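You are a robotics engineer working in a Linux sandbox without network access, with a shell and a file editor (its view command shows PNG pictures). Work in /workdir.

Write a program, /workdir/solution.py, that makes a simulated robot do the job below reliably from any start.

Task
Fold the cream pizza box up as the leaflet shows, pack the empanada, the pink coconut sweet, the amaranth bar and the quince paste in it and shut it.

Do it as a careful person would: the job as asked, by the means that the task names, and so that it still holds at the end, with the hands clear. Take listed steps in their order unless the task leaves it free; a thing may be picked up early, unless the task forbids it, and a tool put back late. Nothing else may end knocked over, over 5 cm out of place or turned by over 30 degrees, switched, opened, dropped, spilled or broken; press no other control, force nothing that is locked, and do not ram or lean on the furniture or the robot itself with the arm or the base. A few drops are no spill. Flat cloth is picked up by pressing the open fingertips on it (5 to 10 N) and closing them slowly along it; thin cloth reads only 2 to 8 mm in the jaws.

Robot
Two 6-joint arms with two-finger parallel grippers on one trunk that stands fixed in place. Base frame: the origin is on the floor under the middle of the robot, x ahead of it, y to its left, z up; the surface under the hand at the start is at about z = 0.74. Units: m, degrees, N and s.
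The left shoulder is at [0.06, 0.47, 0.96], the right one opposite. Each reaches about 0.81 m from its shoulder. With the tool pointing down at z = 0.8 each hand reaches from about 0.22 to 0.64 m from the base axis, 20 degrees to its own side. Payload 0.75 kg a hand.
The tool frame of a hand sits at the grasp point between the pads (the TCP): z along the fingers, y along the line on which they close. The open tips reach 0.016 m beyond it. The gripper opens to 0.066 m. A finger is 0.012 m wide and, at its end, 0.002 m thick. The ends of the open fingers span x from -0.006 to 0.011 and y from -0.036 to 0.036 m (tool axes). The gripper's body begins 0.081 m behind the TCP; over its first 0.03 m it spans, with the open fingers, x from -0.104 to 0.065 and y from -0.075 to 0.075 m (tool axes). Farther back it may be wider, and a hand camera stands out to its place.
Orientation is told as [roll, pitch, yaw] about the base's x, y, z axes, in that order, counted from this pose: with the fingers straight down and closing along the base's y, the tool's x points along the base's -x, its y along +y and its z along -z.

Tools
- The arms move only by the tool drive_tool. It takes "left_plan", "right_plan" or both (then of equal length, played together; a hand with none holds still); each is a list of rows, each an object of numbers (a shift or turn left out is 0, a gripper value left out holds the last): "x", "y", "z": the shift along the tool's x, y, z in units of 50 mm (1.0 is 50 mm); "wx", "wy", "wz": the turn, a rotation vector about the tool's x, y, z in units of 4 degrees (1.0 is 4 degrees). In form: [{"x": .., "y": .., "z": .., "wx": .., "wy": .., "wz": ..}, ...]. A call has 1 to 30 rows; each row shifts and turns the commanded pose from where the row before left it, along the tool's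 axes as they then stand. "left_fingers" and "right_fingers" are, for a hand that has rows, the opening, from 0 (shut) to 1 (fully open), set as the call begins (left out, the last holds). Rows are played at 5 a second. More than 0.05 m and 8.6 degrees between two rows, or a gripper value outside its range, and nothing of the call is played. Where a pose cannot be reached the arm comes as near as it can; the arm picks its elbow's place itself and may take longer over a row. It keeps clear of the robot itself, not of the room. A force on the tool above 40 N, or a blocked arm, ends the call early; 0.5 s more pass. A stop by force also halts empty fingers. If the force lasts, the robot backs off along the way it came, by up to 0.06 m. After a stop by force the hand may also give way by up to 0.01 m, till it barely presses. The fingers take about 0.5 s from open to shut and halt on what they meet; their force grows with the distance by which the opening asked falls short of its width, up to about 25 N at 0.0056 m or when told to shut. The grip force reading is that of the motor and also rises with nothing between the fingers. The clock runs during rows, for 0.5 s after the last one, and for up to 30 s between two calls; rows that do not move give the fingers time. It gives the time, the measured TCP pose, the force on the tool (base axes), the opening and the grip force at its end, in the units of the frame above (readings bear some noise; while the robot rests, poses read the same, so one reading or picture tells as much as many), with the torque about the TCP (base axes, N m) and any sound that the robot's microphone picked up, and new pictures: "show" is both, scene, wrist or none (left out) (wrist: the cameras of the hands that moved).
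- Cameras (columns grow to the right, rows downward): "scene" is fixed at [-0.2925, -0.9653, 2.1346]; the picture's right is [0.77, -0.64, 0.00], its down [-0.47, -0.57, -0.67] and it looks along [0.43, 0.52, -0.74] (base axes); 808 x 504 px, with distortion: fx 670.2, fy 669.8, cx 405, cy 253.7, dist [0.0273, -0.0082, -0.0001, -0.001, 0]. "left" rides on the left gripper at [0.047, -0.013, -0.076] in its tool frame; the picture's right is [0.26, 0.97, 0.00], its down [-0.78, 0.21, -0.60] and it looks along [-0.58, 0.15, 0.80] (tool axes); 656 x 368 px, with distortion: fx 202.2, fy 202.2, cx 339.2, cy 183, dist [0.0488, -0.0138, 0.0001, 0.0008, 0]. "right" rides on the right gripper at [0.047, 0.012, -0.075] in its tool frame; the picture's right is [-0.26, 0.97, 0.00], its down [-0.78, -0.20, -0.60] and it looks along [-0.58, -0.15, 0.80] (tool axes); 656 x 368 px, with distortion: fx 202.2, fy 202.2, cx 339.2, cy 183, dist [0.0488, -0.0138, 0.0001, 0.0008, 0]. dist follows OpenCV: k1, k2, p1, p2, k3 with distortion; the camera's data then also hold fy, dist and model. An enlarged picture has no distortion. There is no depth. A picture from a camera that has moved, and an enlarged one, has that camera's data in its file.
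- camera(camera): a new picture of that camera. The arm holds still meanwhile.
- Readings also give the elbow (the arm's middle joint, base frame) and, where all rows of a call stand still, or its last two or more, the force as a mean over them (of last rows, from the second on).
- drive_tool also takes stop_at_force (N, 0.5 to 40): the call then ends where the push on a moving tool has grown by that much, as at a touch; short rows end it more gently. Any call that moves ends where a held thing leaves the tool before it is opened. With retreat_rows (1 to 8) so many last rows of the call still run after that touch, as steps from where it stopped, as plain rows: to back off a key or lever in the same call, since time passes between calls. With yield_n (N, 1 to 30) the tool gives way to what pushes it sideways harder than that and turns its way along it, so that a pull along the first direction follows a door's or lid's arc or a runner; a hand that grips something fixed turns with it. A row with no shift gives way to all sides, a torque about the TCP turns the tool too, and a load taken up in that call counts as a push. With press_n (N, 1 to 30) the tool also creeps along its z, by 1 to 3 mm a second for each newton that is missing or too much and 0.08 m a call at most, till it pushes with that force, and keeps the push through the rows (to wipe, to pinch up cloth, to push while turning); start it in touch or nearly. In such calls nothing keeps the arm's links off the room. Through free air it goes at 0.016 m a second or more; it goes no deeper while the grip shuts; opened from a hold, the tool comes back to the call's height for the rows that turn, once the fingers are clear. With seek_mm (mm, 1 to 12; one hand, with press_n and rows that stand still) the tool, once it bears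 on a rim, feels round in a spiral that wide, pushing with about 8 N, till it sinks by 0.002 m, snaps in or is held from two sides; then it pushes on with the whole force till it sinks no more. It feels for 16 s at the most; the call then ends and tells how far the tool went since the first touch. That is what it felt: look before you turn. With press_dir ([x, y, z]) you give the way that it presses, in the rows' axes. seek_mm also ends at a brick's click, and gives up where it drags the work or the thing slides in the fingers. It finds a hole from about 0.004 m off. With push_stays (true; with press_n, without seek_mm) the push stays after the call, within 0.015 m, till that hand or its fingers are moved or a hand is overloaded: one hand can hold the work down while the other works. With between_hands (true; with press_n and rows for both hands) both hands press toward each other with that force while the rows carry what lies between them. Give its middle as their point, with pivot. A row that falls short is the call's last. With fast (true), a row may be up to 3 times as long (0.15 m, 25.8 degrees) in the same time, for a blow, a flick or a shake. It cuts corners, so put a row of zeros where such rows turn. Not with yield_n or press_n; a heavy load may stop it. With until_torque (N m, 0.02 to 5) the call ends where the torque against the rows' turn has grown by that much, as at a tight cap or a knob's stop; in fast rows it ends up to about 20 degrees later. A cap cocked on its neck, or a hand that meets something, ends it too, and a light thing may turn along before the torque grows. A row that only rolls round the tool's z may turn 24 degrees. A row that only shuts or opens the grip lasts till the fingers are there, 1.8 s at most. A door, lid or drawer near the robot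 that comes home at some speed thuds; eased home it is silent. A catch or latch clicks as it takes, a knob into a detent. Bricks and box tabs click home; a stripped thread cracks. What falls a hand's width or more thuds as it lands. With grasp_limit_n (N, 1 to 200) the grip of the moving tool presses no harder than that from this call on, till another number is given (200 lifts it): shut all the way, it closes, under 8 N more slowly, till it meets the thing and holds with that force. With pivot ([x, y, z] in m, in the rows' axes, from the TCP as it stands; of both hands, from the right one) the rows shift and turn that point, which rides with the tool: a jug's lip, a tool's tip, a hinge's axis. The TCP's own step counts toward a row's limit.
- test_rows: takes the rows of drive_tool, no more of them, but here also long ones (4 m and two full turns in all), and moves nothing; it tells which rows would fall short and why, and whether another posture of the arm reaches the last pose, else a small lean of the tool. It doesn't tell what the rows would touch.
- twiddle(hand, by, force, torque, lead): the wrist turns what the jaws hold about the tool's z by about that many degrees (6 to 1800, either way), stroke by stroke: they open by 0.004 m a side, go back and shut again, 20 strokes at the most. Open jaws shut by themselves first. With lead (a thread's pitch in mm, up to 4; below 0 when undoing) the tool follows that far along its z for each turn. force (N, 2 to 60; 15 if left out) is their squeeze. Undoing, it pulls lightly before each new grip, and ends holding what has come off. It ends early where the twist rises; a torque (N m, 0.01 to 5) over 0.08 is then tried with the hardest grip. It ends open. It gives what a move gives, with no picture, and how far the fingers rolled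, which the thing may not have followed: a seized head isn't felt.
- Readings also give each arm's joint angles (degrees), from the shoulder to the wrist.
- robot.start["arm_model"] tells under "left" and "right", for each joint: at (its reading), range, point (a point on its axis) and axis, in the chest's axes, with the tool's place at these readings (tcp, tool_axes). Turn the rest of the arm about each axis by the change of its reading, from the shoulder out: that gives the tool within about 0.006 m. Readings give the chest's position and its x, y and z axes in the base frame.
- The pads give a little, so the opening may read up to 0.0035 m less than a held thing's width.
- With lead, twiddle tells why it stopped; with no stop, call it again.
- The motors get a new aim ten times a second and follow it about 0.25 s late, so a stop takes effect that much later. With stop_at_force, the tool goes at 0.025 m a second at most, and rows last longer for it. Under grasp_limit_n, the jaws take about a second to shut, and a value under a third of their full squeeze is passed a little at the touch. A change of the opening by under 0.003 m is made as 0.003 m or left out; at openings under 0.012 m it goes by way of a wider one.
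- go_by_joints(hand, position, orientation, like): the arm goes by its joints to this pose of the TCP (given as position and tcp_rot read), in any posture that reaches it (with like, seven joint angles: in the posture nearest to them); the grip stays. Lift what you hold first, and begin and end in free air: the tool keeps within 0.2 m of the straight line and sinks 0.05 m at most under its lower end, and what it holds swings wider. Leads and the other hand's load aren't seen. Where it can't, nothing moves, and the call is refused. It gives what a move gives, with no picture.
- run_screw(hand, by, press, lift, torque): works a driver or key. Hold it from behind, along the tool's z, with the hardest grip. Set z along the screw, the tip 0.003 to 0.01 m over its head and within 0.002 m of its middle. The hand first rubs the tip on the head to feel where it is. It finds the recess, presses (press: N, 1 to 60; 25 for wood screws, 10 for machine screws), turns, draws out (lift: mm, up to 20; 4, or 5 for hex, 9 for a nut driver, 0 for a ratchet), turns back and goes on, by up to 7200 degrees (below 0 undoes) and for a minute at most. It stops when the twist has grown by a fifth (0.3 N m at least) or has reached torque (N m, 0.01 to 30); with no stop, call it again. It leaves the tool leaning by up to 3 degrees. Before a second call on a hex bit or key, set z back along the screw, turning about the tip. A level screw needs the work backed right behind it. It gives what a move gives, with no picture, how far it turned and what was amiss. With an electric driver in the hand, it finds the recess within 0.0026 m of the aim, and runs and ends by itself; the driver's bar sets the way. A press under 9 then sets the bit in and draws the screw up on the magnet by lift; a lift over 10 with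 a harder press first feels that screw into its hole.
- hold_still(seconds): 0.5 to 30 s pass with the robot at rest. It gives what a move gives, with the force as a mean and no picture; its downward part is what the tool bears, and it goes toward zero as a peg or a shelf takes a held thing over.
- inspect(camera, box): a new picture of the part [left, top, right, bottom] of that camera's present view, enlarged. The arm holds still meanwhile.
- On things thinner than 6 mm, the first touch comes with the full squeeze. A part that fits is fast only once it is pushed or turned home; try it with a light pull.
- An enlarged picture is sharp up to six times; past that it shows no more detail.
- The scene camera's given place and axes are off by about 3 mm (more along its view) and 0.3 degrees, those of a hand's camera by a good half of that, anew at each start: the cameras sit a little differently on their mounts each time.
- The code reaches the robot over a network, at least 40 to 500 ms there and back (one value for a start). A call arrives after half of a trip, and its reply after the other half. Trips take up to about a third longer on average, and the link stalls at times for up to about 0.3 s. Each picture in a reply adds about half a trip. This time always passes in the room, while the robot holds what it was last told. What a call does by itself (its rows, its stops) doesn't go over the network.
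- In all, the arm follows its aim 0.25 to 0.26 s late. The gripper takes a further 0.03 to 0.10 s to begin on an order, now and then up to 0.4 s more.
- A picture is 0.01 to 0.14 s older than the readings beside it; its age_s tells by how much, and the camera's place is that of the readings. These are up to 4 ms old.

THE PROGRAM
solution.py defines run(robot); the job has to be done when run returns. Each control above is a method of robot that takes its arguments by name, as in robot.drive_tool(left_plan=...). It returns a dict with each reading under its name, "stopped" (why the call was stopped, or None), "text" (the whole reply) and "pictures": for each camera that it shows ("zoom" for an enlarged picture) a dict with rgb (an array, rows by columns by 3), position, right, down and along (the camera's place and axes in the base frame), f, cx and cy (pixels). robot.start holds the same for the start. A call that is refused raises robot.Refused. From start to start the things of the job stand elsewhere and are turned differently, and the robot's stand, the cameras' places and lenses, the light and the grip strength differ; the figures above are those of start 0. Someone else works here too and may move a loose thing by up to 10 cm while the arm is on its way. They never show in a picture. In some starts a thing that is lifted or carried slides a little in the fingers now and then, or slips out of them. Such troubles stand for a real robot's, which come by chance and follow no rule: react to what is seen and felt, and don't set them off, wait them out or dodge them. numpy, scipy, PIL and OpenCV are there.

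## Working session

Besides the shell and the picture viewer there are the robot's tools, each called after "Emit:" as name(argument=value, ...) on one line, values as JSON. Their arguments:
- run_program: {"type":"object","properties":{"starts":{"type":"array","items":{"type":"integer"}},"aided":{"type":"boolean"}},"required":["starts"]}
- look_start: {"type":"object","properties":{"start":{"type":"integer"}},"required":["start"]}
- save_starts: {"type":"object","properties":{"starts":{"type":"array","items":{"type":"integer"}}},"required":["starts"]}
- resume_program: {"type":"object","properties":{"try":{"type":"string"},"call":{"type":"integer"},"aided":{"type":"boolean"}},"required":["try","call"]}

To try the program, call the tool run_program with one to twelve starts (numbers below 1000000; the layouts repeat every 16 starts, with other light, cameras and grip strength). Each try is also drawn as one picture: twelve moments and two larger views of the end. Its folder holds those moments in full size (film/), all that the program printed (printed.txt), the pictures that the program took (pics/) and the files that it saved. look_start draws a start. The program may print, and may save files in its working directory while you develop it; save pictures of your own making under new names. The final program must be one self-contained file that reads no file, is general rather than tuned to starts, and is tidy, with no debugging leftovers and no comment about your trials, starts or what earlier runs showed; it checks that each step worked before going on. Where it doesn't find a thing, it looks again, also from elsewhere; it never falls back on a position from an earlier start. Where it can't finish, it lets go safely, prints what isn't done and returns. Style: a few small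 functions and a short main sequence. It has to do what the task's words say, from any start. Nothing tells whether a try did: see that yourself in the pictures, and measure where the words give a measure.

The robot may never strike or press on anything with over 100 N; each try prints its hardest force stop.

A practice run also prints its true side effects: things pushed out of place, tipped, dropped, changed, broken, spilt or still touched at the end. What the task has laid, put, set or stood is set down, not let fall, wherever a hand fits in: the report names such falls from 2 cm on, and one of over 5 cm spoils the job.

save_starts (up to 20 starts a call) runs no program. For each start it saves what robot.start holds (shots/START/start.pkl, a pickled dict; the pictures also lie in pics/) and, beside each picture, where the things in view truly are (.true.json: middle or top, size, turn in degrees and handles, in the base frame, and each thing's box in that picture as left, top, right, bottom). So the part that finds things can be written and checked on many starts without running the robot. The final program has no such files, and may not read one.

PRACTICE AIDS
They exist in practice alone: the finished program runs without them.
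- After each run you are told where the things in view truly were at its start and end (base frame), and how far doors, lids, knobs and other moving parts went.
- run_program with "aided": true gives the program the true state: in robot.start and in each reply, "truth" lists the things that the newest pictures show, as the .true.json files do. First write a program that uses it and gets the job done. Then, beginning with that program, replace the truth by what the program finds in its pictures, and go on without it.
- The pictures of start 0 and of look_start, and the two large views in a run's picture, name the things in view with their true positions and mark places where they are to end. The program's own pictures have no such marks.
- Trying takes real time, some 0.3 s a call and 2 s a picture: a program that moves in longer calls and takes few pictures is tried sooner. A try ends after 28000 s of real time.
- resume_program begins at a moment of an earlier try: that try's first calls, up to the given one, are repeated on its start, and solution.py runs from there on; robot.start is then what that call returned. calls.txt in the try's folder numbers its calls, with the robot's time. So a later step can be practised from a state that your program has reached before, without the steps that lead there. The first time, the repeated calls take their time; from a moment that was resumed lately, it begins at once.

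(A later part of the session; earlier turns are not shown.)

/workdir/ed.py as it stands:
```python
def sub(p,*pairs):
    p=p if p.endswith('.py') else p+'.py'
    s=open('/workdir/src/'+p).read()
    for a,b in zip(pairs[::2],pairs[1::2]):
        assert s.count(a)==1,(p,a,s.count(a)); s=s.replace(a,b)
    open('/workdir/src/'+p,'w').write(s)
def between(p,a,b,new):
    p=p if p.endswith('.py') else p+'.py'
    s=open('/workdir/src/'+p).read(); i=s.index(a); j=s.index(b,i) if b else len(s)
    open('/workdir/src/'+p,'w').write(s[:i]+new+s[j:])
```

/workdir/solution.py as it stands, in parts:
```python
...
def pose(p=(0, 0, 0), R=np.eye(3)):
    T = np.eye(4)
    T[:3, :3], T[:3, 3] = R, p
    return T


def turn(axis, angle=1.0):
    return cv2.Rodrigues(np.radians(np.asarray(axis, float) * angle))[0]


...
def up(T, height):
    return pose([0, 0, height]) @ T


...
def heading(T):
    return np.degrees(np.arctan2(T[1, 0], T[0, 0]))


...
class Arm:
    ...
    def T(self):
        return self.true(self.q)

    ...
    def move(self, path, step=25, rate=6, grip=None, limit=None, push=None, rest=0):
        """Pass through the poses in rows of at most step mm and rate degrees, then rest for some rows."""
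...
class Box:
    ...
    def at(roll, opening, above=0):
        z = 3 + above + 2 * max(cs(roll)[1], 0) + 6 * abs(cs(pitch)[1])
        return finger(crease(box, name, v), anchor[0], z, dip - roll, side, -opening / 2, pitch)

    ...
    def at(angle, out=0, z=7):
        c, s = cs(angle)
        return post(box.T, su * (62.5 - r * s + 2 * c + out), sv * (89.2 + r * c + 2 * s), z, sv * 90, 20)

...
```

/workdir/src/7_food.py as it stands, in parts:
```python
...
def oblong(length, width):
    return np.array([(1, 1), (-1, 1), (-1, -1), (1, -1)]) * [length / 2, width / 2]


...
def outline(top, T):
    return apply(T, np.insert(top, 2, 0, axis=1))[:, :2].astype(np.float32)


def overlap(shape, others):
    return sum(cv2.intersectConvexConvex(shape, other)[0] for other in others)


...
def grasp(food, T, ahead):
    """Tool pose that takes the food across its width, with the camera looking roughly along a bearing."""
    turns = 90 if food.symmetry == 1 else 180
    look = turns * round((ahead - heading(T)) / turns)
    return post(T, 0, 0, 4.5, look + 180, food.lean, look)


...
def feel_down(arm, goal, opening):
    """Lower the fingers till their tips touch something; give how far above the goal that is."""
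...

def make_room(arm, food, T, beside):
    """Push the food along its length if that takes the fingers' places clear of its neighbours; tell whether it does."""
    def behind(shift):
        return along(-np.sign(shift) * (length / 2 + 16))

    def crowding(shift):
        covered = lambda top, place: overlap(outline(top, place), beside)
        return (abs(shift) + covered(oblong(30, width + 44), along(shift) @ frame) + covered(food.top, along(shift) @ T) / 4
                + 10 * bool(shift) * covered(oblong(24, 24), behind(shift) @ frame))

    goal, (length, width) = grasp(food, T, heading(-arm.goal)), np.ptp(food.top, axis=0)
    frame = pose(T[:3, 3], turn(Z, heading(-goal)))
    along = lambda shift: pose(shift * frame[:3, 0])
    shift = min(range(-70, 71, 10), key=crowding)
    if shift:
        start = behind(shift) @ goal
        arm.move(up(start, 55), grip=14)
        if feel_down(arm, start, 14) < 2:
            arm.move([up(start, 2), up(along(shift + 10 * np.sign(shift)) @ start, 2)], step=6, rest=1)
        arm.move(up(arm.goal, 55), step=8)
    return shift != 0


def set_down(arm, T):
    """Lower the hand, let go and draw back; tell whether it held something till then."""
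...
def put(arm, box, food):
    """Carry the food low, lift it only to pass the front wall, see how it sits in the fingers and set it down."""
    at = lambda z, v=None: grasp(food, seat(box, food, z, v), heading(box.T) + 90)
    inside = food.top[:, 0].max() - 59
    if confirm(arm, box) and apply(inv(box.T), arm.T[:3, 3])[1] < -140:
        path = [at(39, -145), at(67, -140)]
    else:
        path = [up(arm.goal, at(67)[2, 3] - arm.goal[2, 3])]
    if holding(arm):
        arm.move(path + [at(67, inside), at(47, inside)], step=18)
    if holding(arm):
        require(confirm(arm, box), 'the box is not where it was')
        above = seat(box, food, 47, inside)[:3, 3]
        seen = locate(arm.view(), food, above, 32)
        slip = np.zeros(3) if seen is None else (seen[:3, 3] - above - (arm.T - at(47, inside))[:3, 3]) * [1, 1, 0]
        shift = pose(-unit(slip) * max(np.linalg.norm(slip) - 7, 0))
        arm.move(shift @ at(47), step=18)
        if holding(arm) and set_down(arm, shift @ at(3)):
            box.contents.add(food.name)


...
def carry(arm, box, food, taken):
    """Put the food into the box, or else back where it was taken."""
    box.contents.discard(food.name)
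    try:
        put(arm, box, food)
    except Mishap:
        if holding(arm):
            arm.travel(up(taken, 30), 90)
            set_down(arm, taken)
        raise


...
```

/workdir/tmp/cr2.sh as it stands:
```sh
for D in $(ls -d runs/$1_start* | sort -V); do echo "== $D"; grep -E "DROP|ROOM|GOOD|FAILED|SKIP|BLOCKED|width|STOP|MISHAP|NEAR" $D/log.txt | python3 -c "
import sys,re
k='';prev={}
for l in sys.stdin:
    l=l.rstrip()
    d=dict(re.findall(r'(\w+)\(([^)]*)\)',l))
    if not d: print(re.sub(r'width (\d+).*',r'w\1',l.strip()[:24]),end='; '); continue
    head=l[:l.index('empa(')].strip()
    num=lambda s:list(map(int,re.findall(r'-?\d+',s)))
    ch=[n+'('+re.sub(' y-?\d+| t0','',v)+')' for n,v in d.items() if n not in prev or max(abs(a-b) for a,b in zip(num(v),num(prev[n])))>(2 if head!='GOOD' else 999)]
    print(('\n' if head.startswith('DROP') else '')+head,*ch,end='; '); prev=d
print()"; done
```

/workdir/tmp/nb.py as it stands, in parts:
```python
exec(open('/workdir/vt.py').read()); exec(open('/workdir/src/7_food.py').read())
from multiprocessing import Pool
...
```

Emit:
run_program(starts=[2,7,12,13,14,15], aided=true)

```text
start 2: the program ran to its end; ended at 688 s after 435 calls; force stops 0; side effects: none; picture: runs/091_start2/film.png
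truly, at the start (base frame, m): cream pizza box middle [0.419, 0.199, 0.741], turned -2.0 degrees; empanada middle [0.506, -0.229, 0.759], turned 39.0 degrees; cream pizza box inside top [0.419, 0.2, 0.743], turned -2.0 degrees; pink coconut sweet middle [0.566, -0.292, 0.759], turned -51.0 degrees; amaranth bar middle [0.486, -0.357, 0.758], turned 35.0 degrees; quince paste middle [0.428, -0.296, 0.758], turned 43.0 degrees; cream pizza box left front ear middle [0.309, 0.09, 0.741], turned to -0.0 degrees (shut 90.0, open 0.0); cream pizza box wall top middle [0.414, 0.06, 0.741], turned to -0.0 degrees (shut 90.0, open 0.0); cream pizza box inner wall middle [0.413, 0.032, 0.741], turned to 0.0 degrees (shut 90.0, open 0.0); cream pizza box front wall middle [0.415, 0.088, 0.741], turned to -0.0 degrees (shut 90.0, open 0.0); sweets board middle [0.497, -0.294, 0.744], turned -51.0 degrees; cream pizza box left side middle [0.313, 0.203, 0.741], turned to 0.0 degrees (shut 90.0, open 0.0); cream pizza box right front ear middle [0.521, 0.083, 0.741], turned to -0.0 degrees (shut 90.0, open 0.0); cream pizza box right side middle [0.525, 0.195, 0.741], turned to 0.0 degrees (shut 90.0, open 0.0); cream pizza box left back ear middle [0.317, 0.313, 0.741], turned to 0.0 degrees (shut 90.0, open 0.0); cream pizza box back wall middle [0.423, 0.31, 0.741], turned to -0.0 degrees (shut 90.0, open 0.0)
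truly, at the end (base frame, m): cream pizza box middle [0.41, 0.133, 0.742], turned 1.0 degrees; empanada middle [0.497, -0.233, 0.759], turned 39.0 degrees; cream pizza box inside top [0.41, 0.134, 0.743], turned 1.0 degrees; pink coconut sweet middle [0.475, -0.316, 0.759], turned -51.0 degrees; amaranth bar middle [0.489, -0.355, 0.758], turned 32.0 degrees; quince paste middle [0.429, -0.296, 0.758], turned 41.0 degrees; cream pizza box left lid wing middle [0.31, 0.351, 0.742], turned to 0.0 degrees (shut 90.0, open 0.0); cream pizza box left back ear middle [0.302, 0.242, 0.742], turned to 0.0 degrees (shut 90.0, open 0.0); cream pizza box lid middle [0.406, 0.35, 0.741], turned to 0.0 degrees (shut 90.0, open 0.0); cream pizza box back wall middle [0.408, 0.244, 0.741], turned to -0.0 degrees (shut 90.0, open 0.0); cream pizza box lid flap middle [0.404, 0.451, 0.742], turned to 0.0 degrees (shut 90.0, open 0.0); sweets board middle [0.499, -0.294, 0.744], turned -51.0 degrees; cream pizza box left side middle [0.303, 0.131, 0.742], turned to 0.0 degrees (shut 90.0, open 0.0); cream pizza box right lid wing middle [0.502, 0.355, 0.742], turned to 0.0 degrees (shut 90.0, open 0.0); cream pizza box right back ear middle [0.514, 0.245, 0.742], turned to 0.0 degrees (shut 90.0, open 0.0); cream pizza box inner wall middle [0.412, -0.034, 0.742], turned to 0.0 degrees (shut 90.0, open 0.0)
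truly, parts that move: cream pizza box left front ear turns from 90 (shut) to 0 (open) degrees: -0 at the start, -0 to -0 on the way, 0 at the end; cream pizza box wall top turns from 90 (shut) to 0 (open) degrees: -0 at the start, -0 to -0 on the way, 0 at the end; cream pizza box inner wall turns from 90 (shut) to 0 (open) degrees: 0 at the start, 0 to 0 on the way, 0 at the end; cream pizza box front wall turns from 90 (shut) to 0 (open) degrees: -0 at the start, -0 to -0 on the way, -0 at the end; cream pizza box left side turns from 90 (shut) to 0 (open) degrees: 0 at the start, 0 to 0 on the way, 0 at the end; cream pizza box right front ear turns from 90 (shut) to 0 (open) degrees: -0 at the start, -0 to -0 on the way, 0 at the end; cream pizza box right side turns from 90 (shut) to 0 (open) degrees: 0 at the start, 0 to 0 on the way, 0 at the end; cream pizza box left back ear turns from 90 (shut) to 0 (open) degrees: 0 at the start, 0 to 0 on the way, 0 at the end

start 7: the program ran to its end; ended at 852 s after 498 calls; force stops 0; side effects: amaranth bar was let fall 3 cm into its place; picture: runs/091_start7/film.png
truly, at the start (base frame, m): cream pizza box middle [0.465, 0.104, 0.741], turned 1.0 degrees; empanada middle [0.337, -0.304, 0.759], turned -177.0 degrees; cream pizza box inside top [0.465, 0.106, 0.743], turned 1.0 degrees; pink coconut sweet middle [0.326, -0.218, 0.759], turned 93.0 degrees; amaranth bar middle [0.429, -0.213, 0.758], turned 179.0 degrees; quince paste middle [0.44, -0.296, 0.758], turned -173.0 degrees; cream pizza box left front ear middle [0.362, -0.011, 0.741], turned to -0.0 degrees (shut 90.0, open 0.0); cream pizza box left side middle [0.359, 0.102, 0.741], turned to 0.0 degrees (shut 90.0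, open 0.0); cream pizza box front wall middle [0.468, -0.007, 0.741], turned to -0.0 degrees (shut 90.0, open 0.0); cream pizza box wall top middle [0.469, -0.035, 0.741], turned to -0.0 degrees (shut 90.0, open 0.0); cream pizza box inner wall middle [0.469, -0.062, 0.741], turned to 0.0 degrees (shut 90.0, open 0.0); cream pizza box left back ear middle [0.356, 0.212, 0.741], turned to 0.0 degrees (shut 90.0, open 0.0); cream pizza box right front ear middle [0.574, -0.005, 0.741], turned to -0.0 degrees (shut 90.0, open 0.0); cream pizza box back wall middle [0.462, 0.216, 0.741], turned to -0.0 degrees (shut 90.0, open 0.0); cream pizza box right side middle [0.571, 0.107, 0.741], turned to 0.0 degrees (shut 90.0, open 0.0); sweets board middle [0.383, -0.257, 0.744], turned 93.0 degrees
truly, at the end (base frame, m): cream pizza box middle [0.402, 0.123, 0.742], turned 0.0 degrees; empanada middle [0.348, -0.304, 0.759], turned 179.0 degrees; cream pizza box inside top [0.402, 0.124, 0.743], turned 0.0 degrees; pink coconut sweet middle [0.395, -0.209, 0.759], turned 118.0 degrees; amaranth bar middle [0.349, -0.148, 0.749], turned 177.0 degrees; quince paste middle [0.446, -0.296, 0.758], turned -175.0 degrees; sweets board middle [0.39, -0.255, 0.744], turned 93.0 degrees; cream pizza box inner wall middle [0.402, -0.044, 0.742], turned to 0.0 degrees (shut 90.0, open 0.0); cream pizza box wall top middle [0.402, -0.016, 0.742], turned to 0.0 degrees (shut 90.0, open 0.0); cream pizza box front wall middle [0.402, 0.011, 0.742], turned to 0.1 degrees (shut 90.0, open 0.0); cream pizza box left lid wing middle [0.306, 0.343, 0.742], turned to 0.0 degrees (shut 90.0, open 0.0); cream pizza box left back ear middle [0.296, 0.234, 0.742], turned to 0.0 degrees (shut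 90.0, open 0.0); cream pizza box left front ear middle [0.296, 0.01, 0.742], turned to 0.0 degrees (shut 90.0, open 0.0); cream pizza box lid middle [0.402, 0.34, 0.741], turned to 0.0 degrees (shut 90.0, open 0.0); cream pizza box right front ear middle [0.508, 0.01, 0.742], turned to 0.0 degrees (shut 90.0, open 0.0); cream pizza box back wall middle [0.402, 0.234, 0.741], turned to -0.0 degrees (shut 90.0, open 0.0)
truly, parts that move: cream pizza box left front ear turns from 90 (shut) to 0 (open) degrees: -0 at the start, -0 to -0 on the way, 0 at the end; cream pizza box left side turns from 90 (shut) to 0 (open) degrees: 0 at the start, 0 to 0 on the way, 0 at the end; cream pizza box front wall turns from 90 (shut) to 0 (open) degrees: -0 at the start, -0 to 0.1 on the way, 0.1 at the end; cream pizza box wall top turns from 90 (shut) to 0 (open) degrees: -0 at the start, -0 to -0 on the way, 0 at the end; cream pizza box inner wall turns from 90 (shut) to 0 (open) degrees: 0 at the start, 0 to 0 on the way, 0 at the end; cream pizza box left back ear turns from 90 (shut) to 0 (open) degrees: 0 at the start, 0 to 0 on the way, 0 at the end; cream pizza box right front ear turns from 90 (shut) to 0 (open) degrees: -0 at the start, -0 to -0 on the way, 0 at the end; cream pizza box back wall turns from 90 (shut) to 0 (open) degrees: -0 at the start, -0 to -0 on the way, -0 at the end

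start 12: the program ran to its end; ended at 718 s after 459 calls; force stops 0; side effects: none; picture: runs/091_start12/film.png
truly, at the start (base frame, m): cream pizza box middle [0.461, 0.041, 0.741], turned -8.0 degrees; empanada middle [0.463, -0.394, 0.759], turned -104.0 degrees; cream pizza box inside top [0.461, 0.043, 0.743], turned -8.0 degrees; pink coconut sweet middle [0.377, -0.381, 0.759], turned 166.0 degrees; amaranth bar middle [0.401, -0.281, 0.758], turned -108.0 degrees; quince paste middle [0.484, -0.294, 0.758], turned -100.0 degrees; sweets board middle [0.431, -0.337, 0.744], turned 166.0 degrees; cream pizza box left side middle [0.355, 0.055, 0.741], turned to 0.0 degrees (shut 90.0, open 0.0); cream pizza box left front ear middle [0.341, -0.056, 0.741], turned to -0.0 degrees (shut 90.0, open 0.0); cream pizza box left back ear middle [0.37, 0.165, 0.741], turned to 0.0 degrees (shut 90.0, open 0.0); cream pizza box front wall middle [0.446, -0.069, 0.741], turned to -0.0 degrees (shut 90.0, open 0.0); cream pizza box wall top middle [0.442, -0.097, 0.741], turned to -0.0 degrees (shut 90.0, open 0.0); cream pizza box back wall middle [0.475, 0.151, 0.741], turned to -0.0 degrees (shut 90.0, open 0.0); cream pizza box inner wall middle [0.438, -0.124, 0.741], turned to 0.0 degrees (shut 90.0, open 0.0); cream pizza box right side middle [0.566, 0.027, 0.741], turned to 0.0 degrees (shut 90.0, open 0.0); cream pizza box right front ear middle [0.551, -0.084, 0.741], turned to -0.0 degrees (shut 90.0, open 0.0)
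truly, at the end (base frame, m): cream pizza box middle [0.392, 0.116, 0.742], turned -1.0 degrees; empanada middle [0.488, -0.406, 0.759], turned -168.0 degrees; cream pizza box inside top [0.392, 0.117, 0.743], turned -1.0 degrees; pink coconut sweet middle [0.358, -0.381, 0.759], turned 158.0 degrees; amaranth bar middle [0.397, -0.281, 0.758], turned -107.0 degrees; quince paste middle [0.487, -0.292, 0.758], turned -100.0 degrees; sweets board middle [0.433, -0.335, 0.744], turned 166.0 degrees; cream pizza box left lid wing middle [0.299, 0.338, 0.742], turned to 0.1 degrees (shut 90.0, open 0.0); cream pizza box left back ear middle [0.287, 0.228, 0.742], turned to 0.0 degrees (shut 90.0, open 0.0); cream pizza box lid middle [0.395, 0.333, 0.741], turned to -0.0 degrees (shut 90.0, open 0.0); cream pizza box back wall middle [0.393, 0.227, 0.742], turned to 0.0 degrees (shut 90.0, open 0.0); cream pizza box lid flap middle [0.396, 0.434, 0.742], turned to 0.1 degrees (shut 90.0, open 0.0); cream pizza box left side middle [0.285, 0.117, 0.742], turned to 0.0 degrees (shut 90.0, open 0.0); cream pizza box right lid wing middle [0.491, 0.335, 0.742], turned to 0.0 degrees (shut 90.0, open 0.0); cream pizza box right back ear middle [0.499, 0.225, 0.742], turned to 0.0 degrees (shut 90.0, open 0.0); cream pizza box inner wall middle [0.389, -0.051, 0.742], turned to 0.0 degrees (shut 90.0, open 0.0)
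truly, parts that move: cream pizza box left side turns from 90 (shut) to 0 (open) degrees: 0 at the start, 0 to 0 on the way, 0 at the end; cream pizza box left front ear turns from 90 (shut) to 0 (open) degrees: -0 at the start, -0 to -0 on the way, 0 at the end; cream pizza box left back ear turns from 90 (shut) to 0 (open) degrees: 0 at the start, 0 to 0 on the way, 0 at the end; cream pizza box front wall turns from 90 (shut) to 0 (open) degrees: -0 at the start, -0 to 0.1 on the way, 0 at the end; cream pizza box wall top turns from 90 (shut) to 0 (open) degrees: -0 at the start, -0 to -0 on the way, 0 at the end; cream pizza box back wall turns from 90 (shut) to 0 (open) degrees: -0 at the start, -0 to -0 on the way, 0 at the end; cream pizza box inner wall turns from 90 (shut) to 0 (open) degrees: 0 at the start, 0 to 0 on the way, 0 at the end; cream pizza box right side turns from 90 (shut) to 0 (open) degrees: 0 at the start, 0 to 0.1 on the way, 0.1 at the end

start 13: the program ran to its end; ended at 749 s after 371 calls; force stops 0; side effects: amaranth bar was let fall 3 cm into its place; picture: runs/091_start13/film.png
truly, at the start (base frame, m): cream pizza box middle [0.435, 0.091, 0.741], turned 31.0 degrees; empanada middle [0.476, -0.284, 0.759], turned 117.0 degrees; cream pizza box inside top [0.434, 0.093, 0.743], turned 31.0 degrees; pink coconut sweet middle [0.549, -0.238, 0.759], turned 27.0 degrees; amaranth bar middle [0.597, -0.33, 0.758], turned 113.0 degrees; quince paste middle [0.525, -0.374, 0.758], turned 121.0 degrees; cream pizza box left side middle [0.344, 0.037, 0.741], turned to 0.0 degrees (shut 90.0, open 0.0); cream pizza box left back ear middle [0.287, 0.132, 0.741], turned to 0.0 degrees (shut 90.0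, open 0.0); cream pizza box left front ear middle [0.402, -0.06, 0.741], turned to -0.0 degrees (shut 90.0, open 0.0); cream pizza box back wall middle [0.378, 0.187, 0.741], turned to -0.0 degrees (shut 90.0, open 0.0); cream pizza box left lid wing middle [0.24, 0.232, 0.741], turned to 0.0 degrees (shut 90.0, open 0.0); sweets board middle [0.537, -0.306, 0.744], turned 27.0 degrees; cream pizza box front wall middle [0.492, -0.004, 0.741], turned to -0.0 degrees (shut 90.0, open 0.0); cream pizza box wall top middle [0.506, -0.028, 0.741], turned to -0.0 degrees (shut 90.0, open 0.0); cream pizza box lid middle [0.324, 0.278, 0.741], turned to -0.0 degrees (shut 90.0, open 0.0); cream pizza box inner wall middle [0.52, -0.052, 0.741], turned to 0.0 degrees (shut 90.0, open 0.0)
truly, at the end (base frame, m): cream pizza box middle [0.395, 0.117, 0.742], turned 2.0 degrees; empanada middle [0.48, -0.279, 0.759], turned 6.0 degrees; cream pizza box inside top [0.395, 0.118, 0.743], turned 2.0 degrees; pink coconut sweet middle [0.554, -0.238, 0.759], turned 28.0 degrees; amaranth bar middle [0.607, -0.2, 0.758], turned 113.0 degrees; quince paste middle [0.532, -0.372, 0.758], turned 117.0 degrees; sweets board middle [0.549, -0.305, 0.744], turned 23.0 degrees; cream pizza box left lid wing middle [0.289, 0.333, 0.742], turned to 0.0 degrees (shut 90.0, open 0.0); cream pizza box inner wall middle [0.402, -0.05, 0.742], turned to 0.0 degrees (shut 90.0, open 0.0); cream pizza box left back ear middle [0.284, 0.223, 0.742], turned to 0.0 degrees (shut 90.0, open 0.0); cream pizza box lid middle [0.386, 0.334, 0.741], turned to 0.0 degrees (shut 90.0, open 0.0); cream pizza box right front ear middle [0.505, 0.009, 0.742], turned to 0.0 degrees (shut 90.0, open 0.0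); cream pizza box back wall middle [0.39, 0.228, 0.742], turned to -0.0 degrees (shut 90.0, open 0.0); cream pizza box wall top middle [0.401, -0.022, 0.742], turned to 0.0 degrees (shut 90.0, open 0.0); cream pizza box lid flap middle [0.381, 0.435, 0.741], turned to -0.0 degrees (shut 90.0, open 0.0); cream pizza box front wall middle [0.4, 0.005, 0.742], turned to 0.0 degrees (shut 90.0, open 0.0)
truly, parts that move: cream pizza box left side turns from 90 (shut) to 0 (open) degrees: 0 at the start, 0 to 0 on the way, 0 at the end; cream pizza box left back ear turns from 90 (shut) to 0 (open) degrees: 0 at the start, 0 to 0 on the way, 0 at the end; cream pizza box left front ear turns from 90 (shut) to 0 (open) degrees: -0 at the start, -0 to -0 on the way, 0 at the end; cream pizza box back wall turns from 90 (shut) to 0 (open) degrees: -0 at the start, -0 to -0 on the way, -0 at the end; cream pizza box left lid wing turns from 90 (shut) to 0 (open) degrees: 0 at the start, 0 to 0 on the way, 0 at the end; cream pizza box front wall turns from 90 (shut) to 0 (open) degrees: -0 at the start, -0 to -0 on the way, 0 at the end; cream pizza box wall top turns from 90 (shut) to 0 (open) degrees: -0 at the start, -0 to -0 on the way, 0 at the end; cream pizza box lid turns from 90 (shut) to 0 (open) degrees: -0 at the start, -0 to -0 on the way, 0 at the end

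start 14: the program ran to its end; ended at 818 s after 435 calls; force stops 0; side effects: none; picture: runs/091_start14/film.png
truly, at the start (base frame, m): cream pizza box middle [0.423, 0.105, 0.741], turned -15.0 degrees; empanada middle [0.554, -0.321, 0.759], turned -60.0 degrees; cream pizza box inside top [0.423, 0.107, 0.743], turned -15.0 degrees; pink coconut sweet middle [0.482, -0.37, 0.759], turned -150.0 degrees; amaranth bar middle [0.432, -0.28, 0.758], turned -64.0 degrees; quince paste middle [0.501, -0.233, 0.758], turned -56.0 degrees; cream pizza box left front ear middle [0.291, 0.025, 0.741], turned to -0.0 degrees (shut 90.0, open 0.0); cream pizza box left side middle [0.321, 0.133, 0.741], turned to 0.0 degrees (shut 90.0, open 0.0); cream pizza box front wall middle [0.394, -0.002, 0.741], turned to -0.0 degrees (shut 90.0, open 0.0); cream pizza box wall top middle [0.386, -0.029, 0.741], turned to -0.0 degrees (shut 90.0, open 0.0); sweets board middle [0.492, -0.301, 0.744], turned -150.0 degrees; cream pizza box inner wall middle [0.379, -0.056, 0.741], turned to 0.0 degrees (shut 90.0, open 0.0); cream pizza box left back ear middle [0.35, 0.24, 0.741], turned to 0.0 degrees (shut 90.0, open 0.0); cream pizza box right front ear middle [0.496, -0.031, 0.741], turned to -0.0 degrees (shut 90.0, open 0.0); cream pizza box right side middle [0.525, 0.077, 0.741], turned to 0.0 degrees (shut 90.0, open 0.0); cream pizza box back wall middle [0.452, 0.212, 0.741], turned to -0.0 degrees (shut 90.0, open 0.0)
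truly, at the end (base frame, m): cream pizza box middle [0.394, 0.124, 0.742], turned -3.0 degrees; empanada middle [0.562, -0.337, 0.759], turned -50.0 degrees; cream pizza box inside top [0.394, 0.126, 0.743], turned -3.0 degrees; pink coconut sweet middle [0.485, -0.371, 0.759], turned -155.0 degrees; amaranth bar middle [0.436, -0.277, 0.758], turned -57.0 degrees; quince paste middle [0.511, -0.228, 0.758], turned -59.0 degrees; sweets board middle [0.492, -0.298, 0.744], turned -152.0 degrees; cream pizza box left lid wing middle [0.308, 0.349, 0.742], turned to 0.0 degrees (shut 90.0, open 0.0); cream pizza box left back ear middle [0.293, 0.24, 0.742], turned to 0.0 degrees (shut 90.0, open 0.0); cream pizza box lid middle [0.404, 0.341, 0.741], turned to 0.0 degrees (shut 90.0, open 0.0); cream pizza box back wall middle [0.399, 0.236, 0.742], turned to -0.0 degrees (shut 90.0, open 0.0); cream pizza box left side middle [0.288, 0.13, 0.742], turned to 0.0 degrees (shut 90.0, open 0.0); cream pizza box lid flap middle [0.409, 0.443, 0.741], turned to -0.0 degrees (shut 90.0, open 0.0); cream pizza box right lid wing middle [0.5, 0.34, 0.742], turned to 0.0 degrees (shut 90.0, open 0.0); cream pizza box right back ear middle [0.505, 0.23, 0.742], turned to 0.0 degrees (shut 90.0, open 0.0); cream pizza box inner wall middle [0.386, -0.042, 0.742], turned to 0.0 degrees (shut 90.0, open 0.0)
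truly, parts that move: cream pizza box left front ear turns from 90 (shut) to 0 (open) degrees: -0 at the start, -0 to -0 on the way, 0 at the end; cream pizza box left side turns from 90 (shut) to 0 (open) degrees: 0 at the start, 0 to 0 on the way, 0 at the end; cream pizza box front wall turns from 90 (shut) to 0 (open) degrees: -0 at the start, -0 to -0 on the way, 0 at the end; cream pizza box wall top turns from 90 (shut) to 0 (open) degrees: -0 at the start, -0 to -0 on the way, 0 at the end; cream pizza box inner wall turns from 90 (shut) to 0 (open) degrees: 0 at the start, 0 to 0 on the way, 0 at the end; cream pizza box left back ear turns from 90 (shut) to 0 (open) degrees: 0 at the start, 0 to 0 on the way, 0 at the end; cream pizza box right front ear turns from 90 (shut) to 0 (open) degrees: -0 at the start, -0 to -0 on the way, 0 at the end; cream pizza box right side turns from 90 (shut) to 0 (open) degrees: 0 at the start, 0 to 0 on the way, 0 at the end

start 15: the program ran to its end; ended at 827 s after 495 calls; force stops 0; side effects: sweet coconut is still touched; picture: runs/091_start15/film.png
truly, at the start (base frame, m): cream pizza box middle [0.432, 0.029, 0.741], turned 24.0 degrees; empanada middle [0.419, -0.283, 0.759], turned 46.0 degrees; cream pizza box inside top [0.431, 0.03, 0.743], turned 24.0 degrees; pink coconut sweet middle [0.486, -0.339, 0.759], turned -44.0 degrees; amaranth bar middle [0.414, -0.413, 0.758], turned 42.0 degrees; quince paste middle [0.349, -0.359, 0.758], turned 50.0 degrees; cream pizza box left side middle [0.335, -0.015, 0.741], turned to 0.0 degrees (shut 90.0, open 0.0); cream pizza box left back ear middle [0.29, 0.086, 0.741], turned to 0.0 degrees (shut 90.0, open 0.0); cream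 pizza box left front ear middle [0.382, -0.117, 0.741], turned to -0.0 degrees (shut 90.0, open 0.0); cream pizza box back wall middle [0.386, 0.13, 0.741], turned to -0.0 degrees (shut 90.0, open 0.0); cream pizza box front wall middle [0.478, -0.073, 0.741], turned to -0.0 degrees (shut 90.0, open 0.0); cream pizza box wall top middle [0.489, -0.098, 0.741], turned to -0.0 degrees (shut 90.0, open 0.0); sweets board middle [0.418, -0.349, 0.744], turned -44.0 degrees; cream pizza box left lid wing middle [0.253, 0.19, 0.741], turned to 0.0 degrees (shut 90.0, open 0.0); cream pizza box inner wall middle [0.501, -0.123, 0.741], turned to 0.0 degrees (shut 90.0, open 0.0); cream pizza box right side middle [0.528, 0.073, 0.741], turned to -0.0 degrees (shut 90.0, open 0.0)
truly, at the end (base frame, m): cream pizza box middle [0.397, 0.125, 0.742], turned 2.0 degrees; empanada middle [0.41, -0.277, 0.759], turned 28.0 degrees; cream pizza box inside top [0.397, 0.127, 0.743], turned 2.0 degrees; pink coconut sweet middle [0.488, -0.34, 0.835], turned -27.0 degrees; amaranth bar middle [0.409, -0.428, 0.758], turned 52.0 degrees; quince paste middle [0.338, -0.369, 0.758], turned 70.0 degrees; sweets board middle [0.42, -0.349, 0.744], turned -44.0 degrees; cream pizza box left lid wing middle [0.294, 0.342, 0.742], turned to 0.0 degrees (shut 90.0, open 0.0); cream pizza box left back ear middle [0.288, 0.232, 0.742], turned to 0.0 degrees (shut 90.0, open 0.0); cream pizza box lid middle [0.39, 0.342, 0.742], turned to 0.0 degrees (shut 90.0, open 0.0); cream pizza box back wall middle [0.394, 0.236, 0.741], turned to -0.0 degrees (shut 90.0, open 0.0); cream pizza box lid flap middle [0.386, 0.443, 0.742], turned to -0.0 degrees (shut 90.0, open 0.0); cream pizza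 box left side middle [0.291, 0.121, 0.742], turned to 0.0 degrees (shut 90.0, open 0.0); cream pizza box right lid wing middle [0.486, 0.349, 0.742], turned to 0.0 degrees (shut 90.0, open 0.0); cream pizza box right back ear middle [0.499, 0.239, 0.742], turned to 0.0 degrees (shut 90.0, open 0.0); cream pizza box inner wall middle [0.403, -0.042, 0.742], turned to 0.0 degrees (shut 90.0, open 0.0)
truly, parts that move: cream pizza box left side turns from 90 (shut) to 0 (open) degrees: 0 at the start, 0 to 0 on the way, 0 at the end; cream pizza box left back ear turns from 90 (shut) to 0 (open) degrees: 0 at the start, 0 to 0 on the way, 0 at the end; cream pizza box left front ear turns from 90 (shut) to 0 (open) degrees: -0 at the start, -0 to -0 on the way, 0 at the end; cream pizza box back wall turns from 90 (shut) to 0 (open) degrees: -0 at the start, -0 to -0 on the way, -0 at the end; cream pizza box front wall turns from 90 (shut) to 0 (open) degrees: -0 at the start, -0 to -0 on the way, 0 at the end; cream pizza box wall top turns from 90 (shut) to 0 (open) degrees: -0 at the start, -0 to -0 on the way, 0 at the end; cream pizza box left lid wing turns from 90 (shut) to 0 (open) degrees: 0 at the start, 0 to 0 on the way, 0 at the end; cream pizza box inner wall turns from 90 (shut) to 0 (open) degrees: 0 at the start, 0 to 0 on the way, 0 at the end
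```

```bash
cd /workdir && bash tmp/cr2.sh 091 2>/dev/null
```

```text
== runs/091_start2
NEAR3; w34; 
DROP empa at amar empa(456,-327,0) amar(486,-357,-1) pink(566,-292,0) quin(428,-296,-1) board(497,-294); ROOM3 empa(406,-354,-1 t11); w36; GOOD; NEAR3; w34; 
DROP amar at quin amar(475,-316,-1); ROOM3 amar(490,-306,-1); w35; GOOD; NEAR3; w34; 
DROP empa at pink empa(542,-255,0); ROOM3 empa(504,-283,0); w35; GOOD; NEAR3; w34; 
DROP amar at empa amar(527,-259,8 t37); ROOM3 amar(566,-227,-1); w34; GOOD; NEAR3; w45; 
DROP pink at amar pink(475,-316,0); ROOM3; ROOM3; ROOM3; ROOM3; ROOM3; BLOCKED; FAILED the pink coconut sweet is not in the box; 
== runs/091_start7
NEAR3; w34; 
DROP empa at amar empa(426,-249,8 t34) amar(429,-212,-1) pink(326,-218,0) quin(441,-296,-1) board(383,-257); ROOM3 empa(375,-249,0) pink(321,-216,0); w35; GOOD; NEAR2; w34; 
DROP amar at pink amar(351,-143,-1 t90); w18; GOOD; NEAR2; w34; 
DROP empa at amar empa(434,-240,0) amar(420,-194,8 t90); ROOM3 empa(481,-245,0); ROOM2 empa(490,-246,-1 t11) amar(421,-188,8 t90); w36; GOOD; NEAR3; w17; 
DROP amar at pink amar(338,-186,8 t90); BLOCKED; BLOCKED; BLOCKED; BLOCKED; BLOCKED; BLOCKED; FAILED the amaranth bar is not in the box pink(326,-215,0); NEAR3; ROOM3 amar(349,-148,-10 t180) pink(394,-212,0); w45; 
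DROP pink at quin pink(428,-261,10 t31); ROOM3 pink(477,-252,0); ROOM3 pink(487,-251,0); w45; GOOD; 
== runs/091_start12
NEAR3; w35; 
DROP empa at pink empa(415,-413,0) amar(401,-281,-1) pink(377,-381,0) quin(484,-294,-1) board(431,-337); ROOM3 empa(411,-439,-1 t13); w35; GOOD; NEAR3; w34; 
DROP amar at empa amar(416,-395,6 t25); ROOM3 amar(395,-446,-3 t10) pink(375,-381,0); w35; GOOD; NEAR3; w35; 
DROP empa at pink empa(424,-372,0); ROOM3 empa(430,-354,0); w35; GOOD; NEAR3; w34; 
DROP amar at empa empa(464,-397,0) amar(415,-379,-1); ROOM3 amar(415,-338,-1); w35; GOOD; NEAR3; w45; 
DROP pink at empa pink(451,-353,12 t46); ROOM3 empa(488,-405,0) pink(517,-355,10 t30); ROOM3 pink(534,-362,4 t53); ROOM3 pink(536,-363,4 t49); ROOM3 empa(488,-406,0) pink(540,-366,2 t38); w43; GOOD; 
== runs/091_start13
NEAR3; w35; 
DROP empa at amar empa(549,-334,0) amar(597,-330,-1) pink(550,-238,0) quin(525,-374,-1) board(537,-306); ROOM3 empa(526,-295,0); w35; GOOD; NEAR3; w35; 
DROP amar at pink amar(602,-201,-1 t90); FAILED the right hand cannot reach there; NEAR3; w34; 
DROP empa at pink empa(555,-279,0); ROOM3 empa(524,-289,0); w35; GOOD; NEAR2; FAILED the right hand cannot reach there; NEAR3; w44; 
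DROP pink at empa pink(455,-240,0); ROOM3 pink(426,-236,-3 t17); w45; GOOD; 
== runs/091_start14
NEAR3; w35; 
DROP empa at pink empa(511,-329,0) amar(432,-280,-1) pink(483,-370,0) quin(501,-233,-1) board(492,-301); ROOM3 empa(504,-307,0); w35; GOOD; NEAR3; w35; 
DROP amar at pink amar(447,-390,-1); ROOM2 amar(470,-432,-1 t15); w34; GOOD; NEAR3; w35; 
DROP empa at quin empa(462,-235,9 t36); ROOM3 empa(453,-202,0 t13) quin(502,-228,-1); w35; GOOD; NEAR3; w35; 
DROP amar at quin amar(473,-250,-1); ROOM3 empa(562,-337,0) amar(503,-287,-1) quin(511,-228,-1); w34; GOOD; NEAR3; w44; 
DROP pink at amar pink(450,-328,10 t34); ROOM3 amar(436,-278,-1) pink(479,-330,0); ROOM3 pink(487,-331,0); w44; GOOD; 
== runs/091_start15
NEAR3; w35; 
DROP empa at pink empa(449,-326,7 t28) amar(414,-412,-1) pink(486,-339,0) quin(349,-359,-1) board(418,-349); ROOM3 empa(423,-351,0) amar(404,-429,-1); w35; GOOD; NEAR3; w34; 
DROP amar at pink amar(445,-324,-1); ROOM3 amar(417,-362,-1); w34; GOOD; NEAR3; w35; 
DROP empa at pink empa(475,-303,8 t29); ROOM3 empa(488,-287,0) pink(488,-339,0); ROOM3 empa(492,-283,0); w34; GOOD; NEAR3; w35; 
DROP amar at pink amar(454,-330,8 t36); ROOM3 amar(385,-411,-1); w34; GOOD; NEAR3; w43; 
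DROP pink at empa pink(392,-326,13 t48); ROOM3 empa(414,-278,0) pink(378,-323,11 t35); ROOM3 empa(408,-278,0) pink(314,-309,-4 t15) quin(335,-369,-1); ROOM3 pink(304,-310,-9); w43; STOP set_down stopped in; GOOD; 
```

```bash
cd /workdir && tail -24 runs/091_start15/trace.txt | cut -c1-175; tail -8 runs/091_start15/log.txt | cut -c1-200; grep -n "def set_down" -A9 solution.py; grep -l "STOP set_down" runs/*/log.txt
```

```text
 773.3 hover:1297 r2 +[-83,-426,113.3] -[-83,-440,113.2] w13.7 g0 F[-1,-1,-7] |F|7/0  
 775.7 hover:1297 r6 +[-65,-379,211.8] -[-67,-445,211.5] w65.5 g0 F[0,-2,-8] |F|8/1  
 778.9 hover:1297 r8 +[53,-383,190.1] -[52,-449,190.0] w65.5 g0 F[-10,-4,-1] |F|10/1  
 785.0 hover:1297 r22 +[-45,-324,173.5] -[21,-325,173.4] w65.5 g0 F[12,6,0] |F|13/1  
 792.8 hover:1297 r30 +[-53,-357,202.9] -[-96,-406,199.9] w65.5 g0 F[8,6,-1] |F|10/0  
 796.4 hover:1306 r10 +[-108,-399,69.3] -[-110,-464,69.1] w65.5 g0 F[2,1,6] |F|6/1  
 799.8 feel_down:1319 r7 +[-111,-404,31.6] -[-112,-465,31.5] w61.6 g0 F[1,3,5] |F|6/1  
 800.9 feel_down:1322 r2 +[-111,-404,28.3] -[-112,-466,28.1] w61.6 g0 F[2,2,6] |F|6/1  
 802.0 feel_down:1322 r2 +[-111,-404,24.2] -[-113,-466,24.0] w61.6 g0 F[2,3,5] |F|6/1  
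 803.0 feel_down:1322 r2 +[-112,-405,19.0] -[-113,-466,18.9] w61.6 g0 F[2,3,5] |F|6/1  
 804.1 feel_down:1322 r2 +[-113,-405,16.0] -[-114,-467,15.8] w61.6 g0 F[2,2,5] |F|6/2  
 805.2 feel_down:1322 r2 +[-113,-405,10.2] -[-114,-467,10.0] w61.6 g0 F[2,2,5] |F|5/1  
 806.8 feel_down:1322 r2 +[-112,-406,9.0] -[-114,-466,8.8] w59.5 g2 F[-4,-4,22] |F|23/2  
 807.9 feel_down:1322 r2 +[-111,-406,9.0] -[-113,-466,8.6] w59.7 g2 F[-5,-2,33] |F|33/0  
 808.9 take:1337 r2 +[-113,-408,14.1] -[-114,-466,13.9] w58.9 g0 F[2,2,-7] |F|8/1  
 812.2 take:1338 r8 +[-112,-416,14.5] -[-114,-459,14.4] w43.0 g4 F[2,2,-2] |F|3/1  
 813.7 take:1339 r4 +[-111,-415,43.3] -[-112,-458,43.3] w43.0 g5 F[-2,-2,-8] |F|9/1  
 816.6 pack_one:1831 r11 +[71,-451,42.5] -[70,-494,42.4] w43.0 g4 F[-11,-3,2] |F|11/0  
 818.1 set_down:1368 r2 +[71,-456,24.9] -[70,-492,24.9] w36.9 g4 F[-0,-0,1] |F|1/1  stopped in row 2 (right hand): the held 
 819.0 set_down:1368 lJ +[-50,182,240.3] -[-112,163,245.6] w65.5 g0 F[-4,-0,-4] |F|6/1  
 819.9 set_down:1368 rJ +[71,-456,25.1] -[70,-492,25.3] w36.2 g2 F[-6,-4,9] |F|11/6  
 821.6 set_down:1369 r5 +[72,-456,25.2] -[71,-491,25.3] w35.2 g5 F[-14,-5,24] |F|28/4  
 823.1 set_down:1371 r4 +[71,-451,14.8] -[70,-495,15.0] w44.5 g3 F[-4,-3,7] |F|9/4  
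 825.4 set_down:1372 r8 +[69,-447,88.8] -[68,-491,88.9] w44.5 g3 F[-1,-1,-7] |F|7/4  
105 hover pink 0.00 None [-110 -431    0] -31
106 hover pink 0.00 None [-108 -431    0] -31
107 hover pink 0.86 [-1  3  9  0] [-110 -431    0] -31
108 hover pink 0.83 [-1 -1  9  0] [-110 -431    0] -31
  width 43.0 z 13.5
  STOP set_down stopped in row 2 (right hand): the held thing left the tool; the comma
GOOD empa(410,-277,0 y28 t0) amar(409,-428,-1 y52 t0) pink(488,-341,75 y-27 t0) quin(338,-369,-1 y70 t0) board(420,-349)
MARK fold_sides 827.1 [397. 125.] 2  15:15
1366:def set_down(arm, T):
1367-    """Lower the hand, let go and draw back; tell whether it held something till then."""
1368-    arm.move(up(T, 10), step=10)
1369-    arm.move(T, step=3, rest=1)
1370-    held = holding(arm)
1371-    arm.move(T, grip=arm.width + 8, rest=3)
1372-    arm.move([T @ pose([0, 0, -30]), up(T @ pose([0, 0, -30]), 45)], step=10)
1373-    return held
1374-
1375-
runs/091_start15/log.txt
```

```bash
cd /workdir && cat > tmp/e.py <<'E'
from ed import *
sub('7_food.py', 'def set_down(arm, T):', 'def set_down(arm, food, T):',
 'arm.move(T, grip=arm.width + 8, rest=3)', 'arm.move(T, grip=max(arm.width + 8, np.ptp(food.top[:, 1]) + 6), rest=3)',
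 'set_down(arm, shift @ at(3))', 'set_down(arm, food, shift @ at(3))', 'set_down(arm, taken)', 'set_down(arm, food, taken)')
between('7_food.py', 'def make_room(', 'def set_down(', '''def make_room(arm, food, T, beside):
    """If its neighbours leave the fingers no room, push the food along its length to where they do, and say so."""
    goal, (length, width) = grasp(food, T, heading(-arm.goal)), np.ptp(food.top, axis=0)
    frame = pose(T[:3, 3], turn(Z, heading(-goal)))
    along = lambda shift: pose(shift * frame[:3, 0])
    behind = lambda shift: along(-np.sign(shift) * (length / 2 + 16))
    covered = lambda top, place: overlap(outline(top, place), beside)

    def cost(shift):
        grasping, pushing = covered(oblong(30, width + 44), along(shift) @ frame), covered(oblong(24, 24), behind(shift) @ frame)
        return grasping + covered(food.top, along(shift) @ T) / 4 + (abs(shift) + 10 * pushing if shift else 0)

    shift = min(range(-70, 71, 10), key=cost)
    if shift:
        start = behind(shift) @ goal
        arm.move(up(start, 55), grip=14)
        if feel_down(arm, start, 14) < 2:
            arm.move([up(start, 2), up(along(shift + 10 * np.sign(shift)) @ start, 2)], step=6, rest=1)
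        arm.move(up(arm.goal, 55), step=8)
    return shift != 0


''')
sub('x_crowd.py', 'set_down(arm, taken)', 'set_down(arm, f, taken)')
E
PYTHONPATH=. python3 tmp/e.py && ./b.sh && diff tmp/solution_088.py solution.py; awk 'length>132' solution.py | wc -l; python3 -m pyflakes solution.py 2>&1 | head; cp solution.py tmp/solution_092.py; rm -rf runs/091*/data
```

```text
12:16:51
1203a1204,1211
> def outline(top, T):
>     return apply(T, np.insert(top, 2, 0, axis=1))[:, :2].astype(np.float32)
> 
> 
> def overlap(shape, others):
>     return sum(cv2.intersectConvexConvex(shape, other)[0] for other in others)
> 
> 
1214a1223
> PLAIN, FAIR = 1, 0.6
1261,1262c1270,1271
< def locate(view, food, near, reach):
<     """The food's pose, if it is fairly well seen just where it was expected or plainly seen within reach of that."""
---
> def locate(view, food, near, reach, least=PLAIN):
>     """The food's pose, if it is fairly well seen just where it was expected or well enough within reach of that."""
1264c1273
<     if score > 0.6 * food.plain and np.linalg.norm(T[:3, 3] - near) < 12:
---
>     if score > FAIR * food.plain and np.linalg.norm(T[:3, 3] - near) < 12:
1267c1276
<     return T if score > food.plain else None
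---
>     return T if score > least * food.plain else None
1276a1286,1292
> def neighbours(view, box, food, T):
>     """The outlines of the other unpacked foods that lie near this one."""
>     others = [each for each in FOODS if each.name not in box.contents | {food.name}]
>     seen = [(each.top, locate(view, each, T[:3, 3], 130, FAIR)) for each in others]
>     return [outline(top, place) for top, place in seen if place is not None and gap(place, T)[0] > 18]
> 
> 
1278,1279c1294,1296
<     """Find the food and stop above it, where it is seen to lie still; give its pose, or None."""
<     for lookout in 2 * ([post(on_table(0, 0), *each) for each in OVER_TABLE] + [post(box.T, *each) for each in OVER_BOX]):
---
>     """Find the food and stop above it, where it is seen to lie still; give its pose, or None, and its neighbours."""
>     lookouts = [post(on_table(0, 0), *each) for each in OVER_TABLE] + [post(box.T, *each) for each in OVER_BOX]
>     for least, lookout in product((PLAIN, FAIR), lookouts):
1281c1298,1299
<         T, ahead = locate(arm.view(), food, np.array([450, -210, TABLE + BOARD]), 280), 30
---
>         overview = arm.view()
>         T, ahead = locate(overview, food, np.array([450, -210, TABLE + BOARD]), 280, least), 30
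1289c1307
<             T, ahead = locate(arm.view(), food, T[:3, 3], 120), heading(-goal)
---
>             T, ahead = locate(arm.view(), food, T[:3, 3], 120, least), heading(-goal)
1291,1292c1309,1310
<                 return T
<     return None
---
>                 return T, neighbours(overview, box, food, T)
>     return None, []
1299,1303c1317,1319
< def take(arm, food, T, margin):
<     """Feel with the open fingers for the level that the food lies on and take it gently; give the pose
<     in which it was taken, or None if something is under a fingertip."""
<     goal = grasp(food, T, heading(-arm.goal))
<     arm.move([up(goal, 35), up(goal, 18)], step=8, grip=np.ptp(food.top[:, 1]) + margin, rest=1)
---
> def feel_down(arm, goal, opening):
>     """Lower the fingers till their tips touch something; give how far above the goal that is."""
>     arm.move([up(goal, 35), up(goal, 18)], step=8, grip=opening, rest=1)
1309c1325,1333
<     if arm.T[2, 3] > goal[2, 3] + 2:
---
>     return arm.T[2, 3] - goal[2, 3]
> 
> 
> def take(arm, food, T, margin):
>     """Feel with the open fingers for the level that the food lies on and take it gently; give the pose
>     in which it was taken, or None if something is under a fingertip."""
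>     goal = grasp(food, T, heading(-arm.goal))
>     level = feel_down(arm, goal, np.ptp(food.top[:, 1]) + margin)
>     if level > 2:
1311c1335
<     if arm.T[2, 3] < goal[2, 3] - 7:
---
>     if level < -7:
1319c1343,1365
< def set_down(arm, T):
---
> def make_room(arm, food, T, beside):
>     """If its neighbours leave the fingers no room, push the food along its length to where they do, and say so."""
>     goal, (length, width) = grasp(food, T, heading(-arm.goal)), np.ptp(food.top, axis=0)
>     frame = pose(T[:3, 3], turn(Z, heading(-goal)))
>     along = lambda shift: pose(shift * frame[:3, 0])
>     behind = lambda shift: along(-np.sign(shift) * (length / 2 + 16))
>     covered = lambda top, place: overlap(outline(top, place), beside)
> 
>     def cost(shift):
>         grasping, pushing = covered(oblong(30, width + 44), along(shift) @ frame), covered(oblong(24, 24), behind(shift) @ frame)
>         return grasping + covered(food.top, along(shift) @ T) / 4 + (abs(shift) + 10 * pushing if shift else 0)
> 
>     shift = min(range(-70, 71, 10), key=cost)
>     if shift:
>         start = behind(shift) @ goal
>         arm.move(up(start, 55), grip=14)
>         if feel_down(arm, start, 14) < 2:
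>             arm.move([up(start, 2), up(along(shift + 10 * np.sign(shift)) @ start, 2)], step=6, rest=1)
>         arm.move(up(arm.goal, 55), step=8)
>     return shift != 0
> 
> 
> def set_down(arm, food, T):
1324c1370
<     arm.move(T, grip=arm.width + 8, rest=3)
---
>     arm.move(T, grip=max(arm.width + 8, np.ptp(food.top[:, 1]) + 6), rest=3)
1350c1396
<         if holding(arm) and set_down(arm, shift @ at(3)):
---
>         if holding(arm) and set_down(arm, food, shift @ at(3)):
1356d1401
<     outline = lambda top, T: apply(inv(box.T) @ T, np.insert(top, 2, 0, axis=1))[:, :2].astype(np.float32)
1358,1360c1403,1404
<     overlap = sum(cv2.intersectConvexConvex(outline(food.top, T), place)[0] for place in wanted)
<     u, v = outline(food.top, T).T
<     return np.abs(u).max() < 72 and -72 < v.min() and v.max() < 88 and overlap < 30
---
>     u, v = outline(food.top, inv(box.T) @ T).T
>     return np.abs(u).max() < 72 and -72 < v.min() and v.max() < 88 and overlap(outline(food.top, T), wanted) < 30
1387c1431
<             set_down(arm, taken)
---
>             set_down(arm, food, taken)
1396c1440
<         T = hover(arm, box, food)
---
>         T, beside = hover(arm, box, food)
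1400a1445,1446
>         if failures < 5 and make_room(arm, food, T, beside):
>             continue
0
python3.13: No module named pyflakes
```

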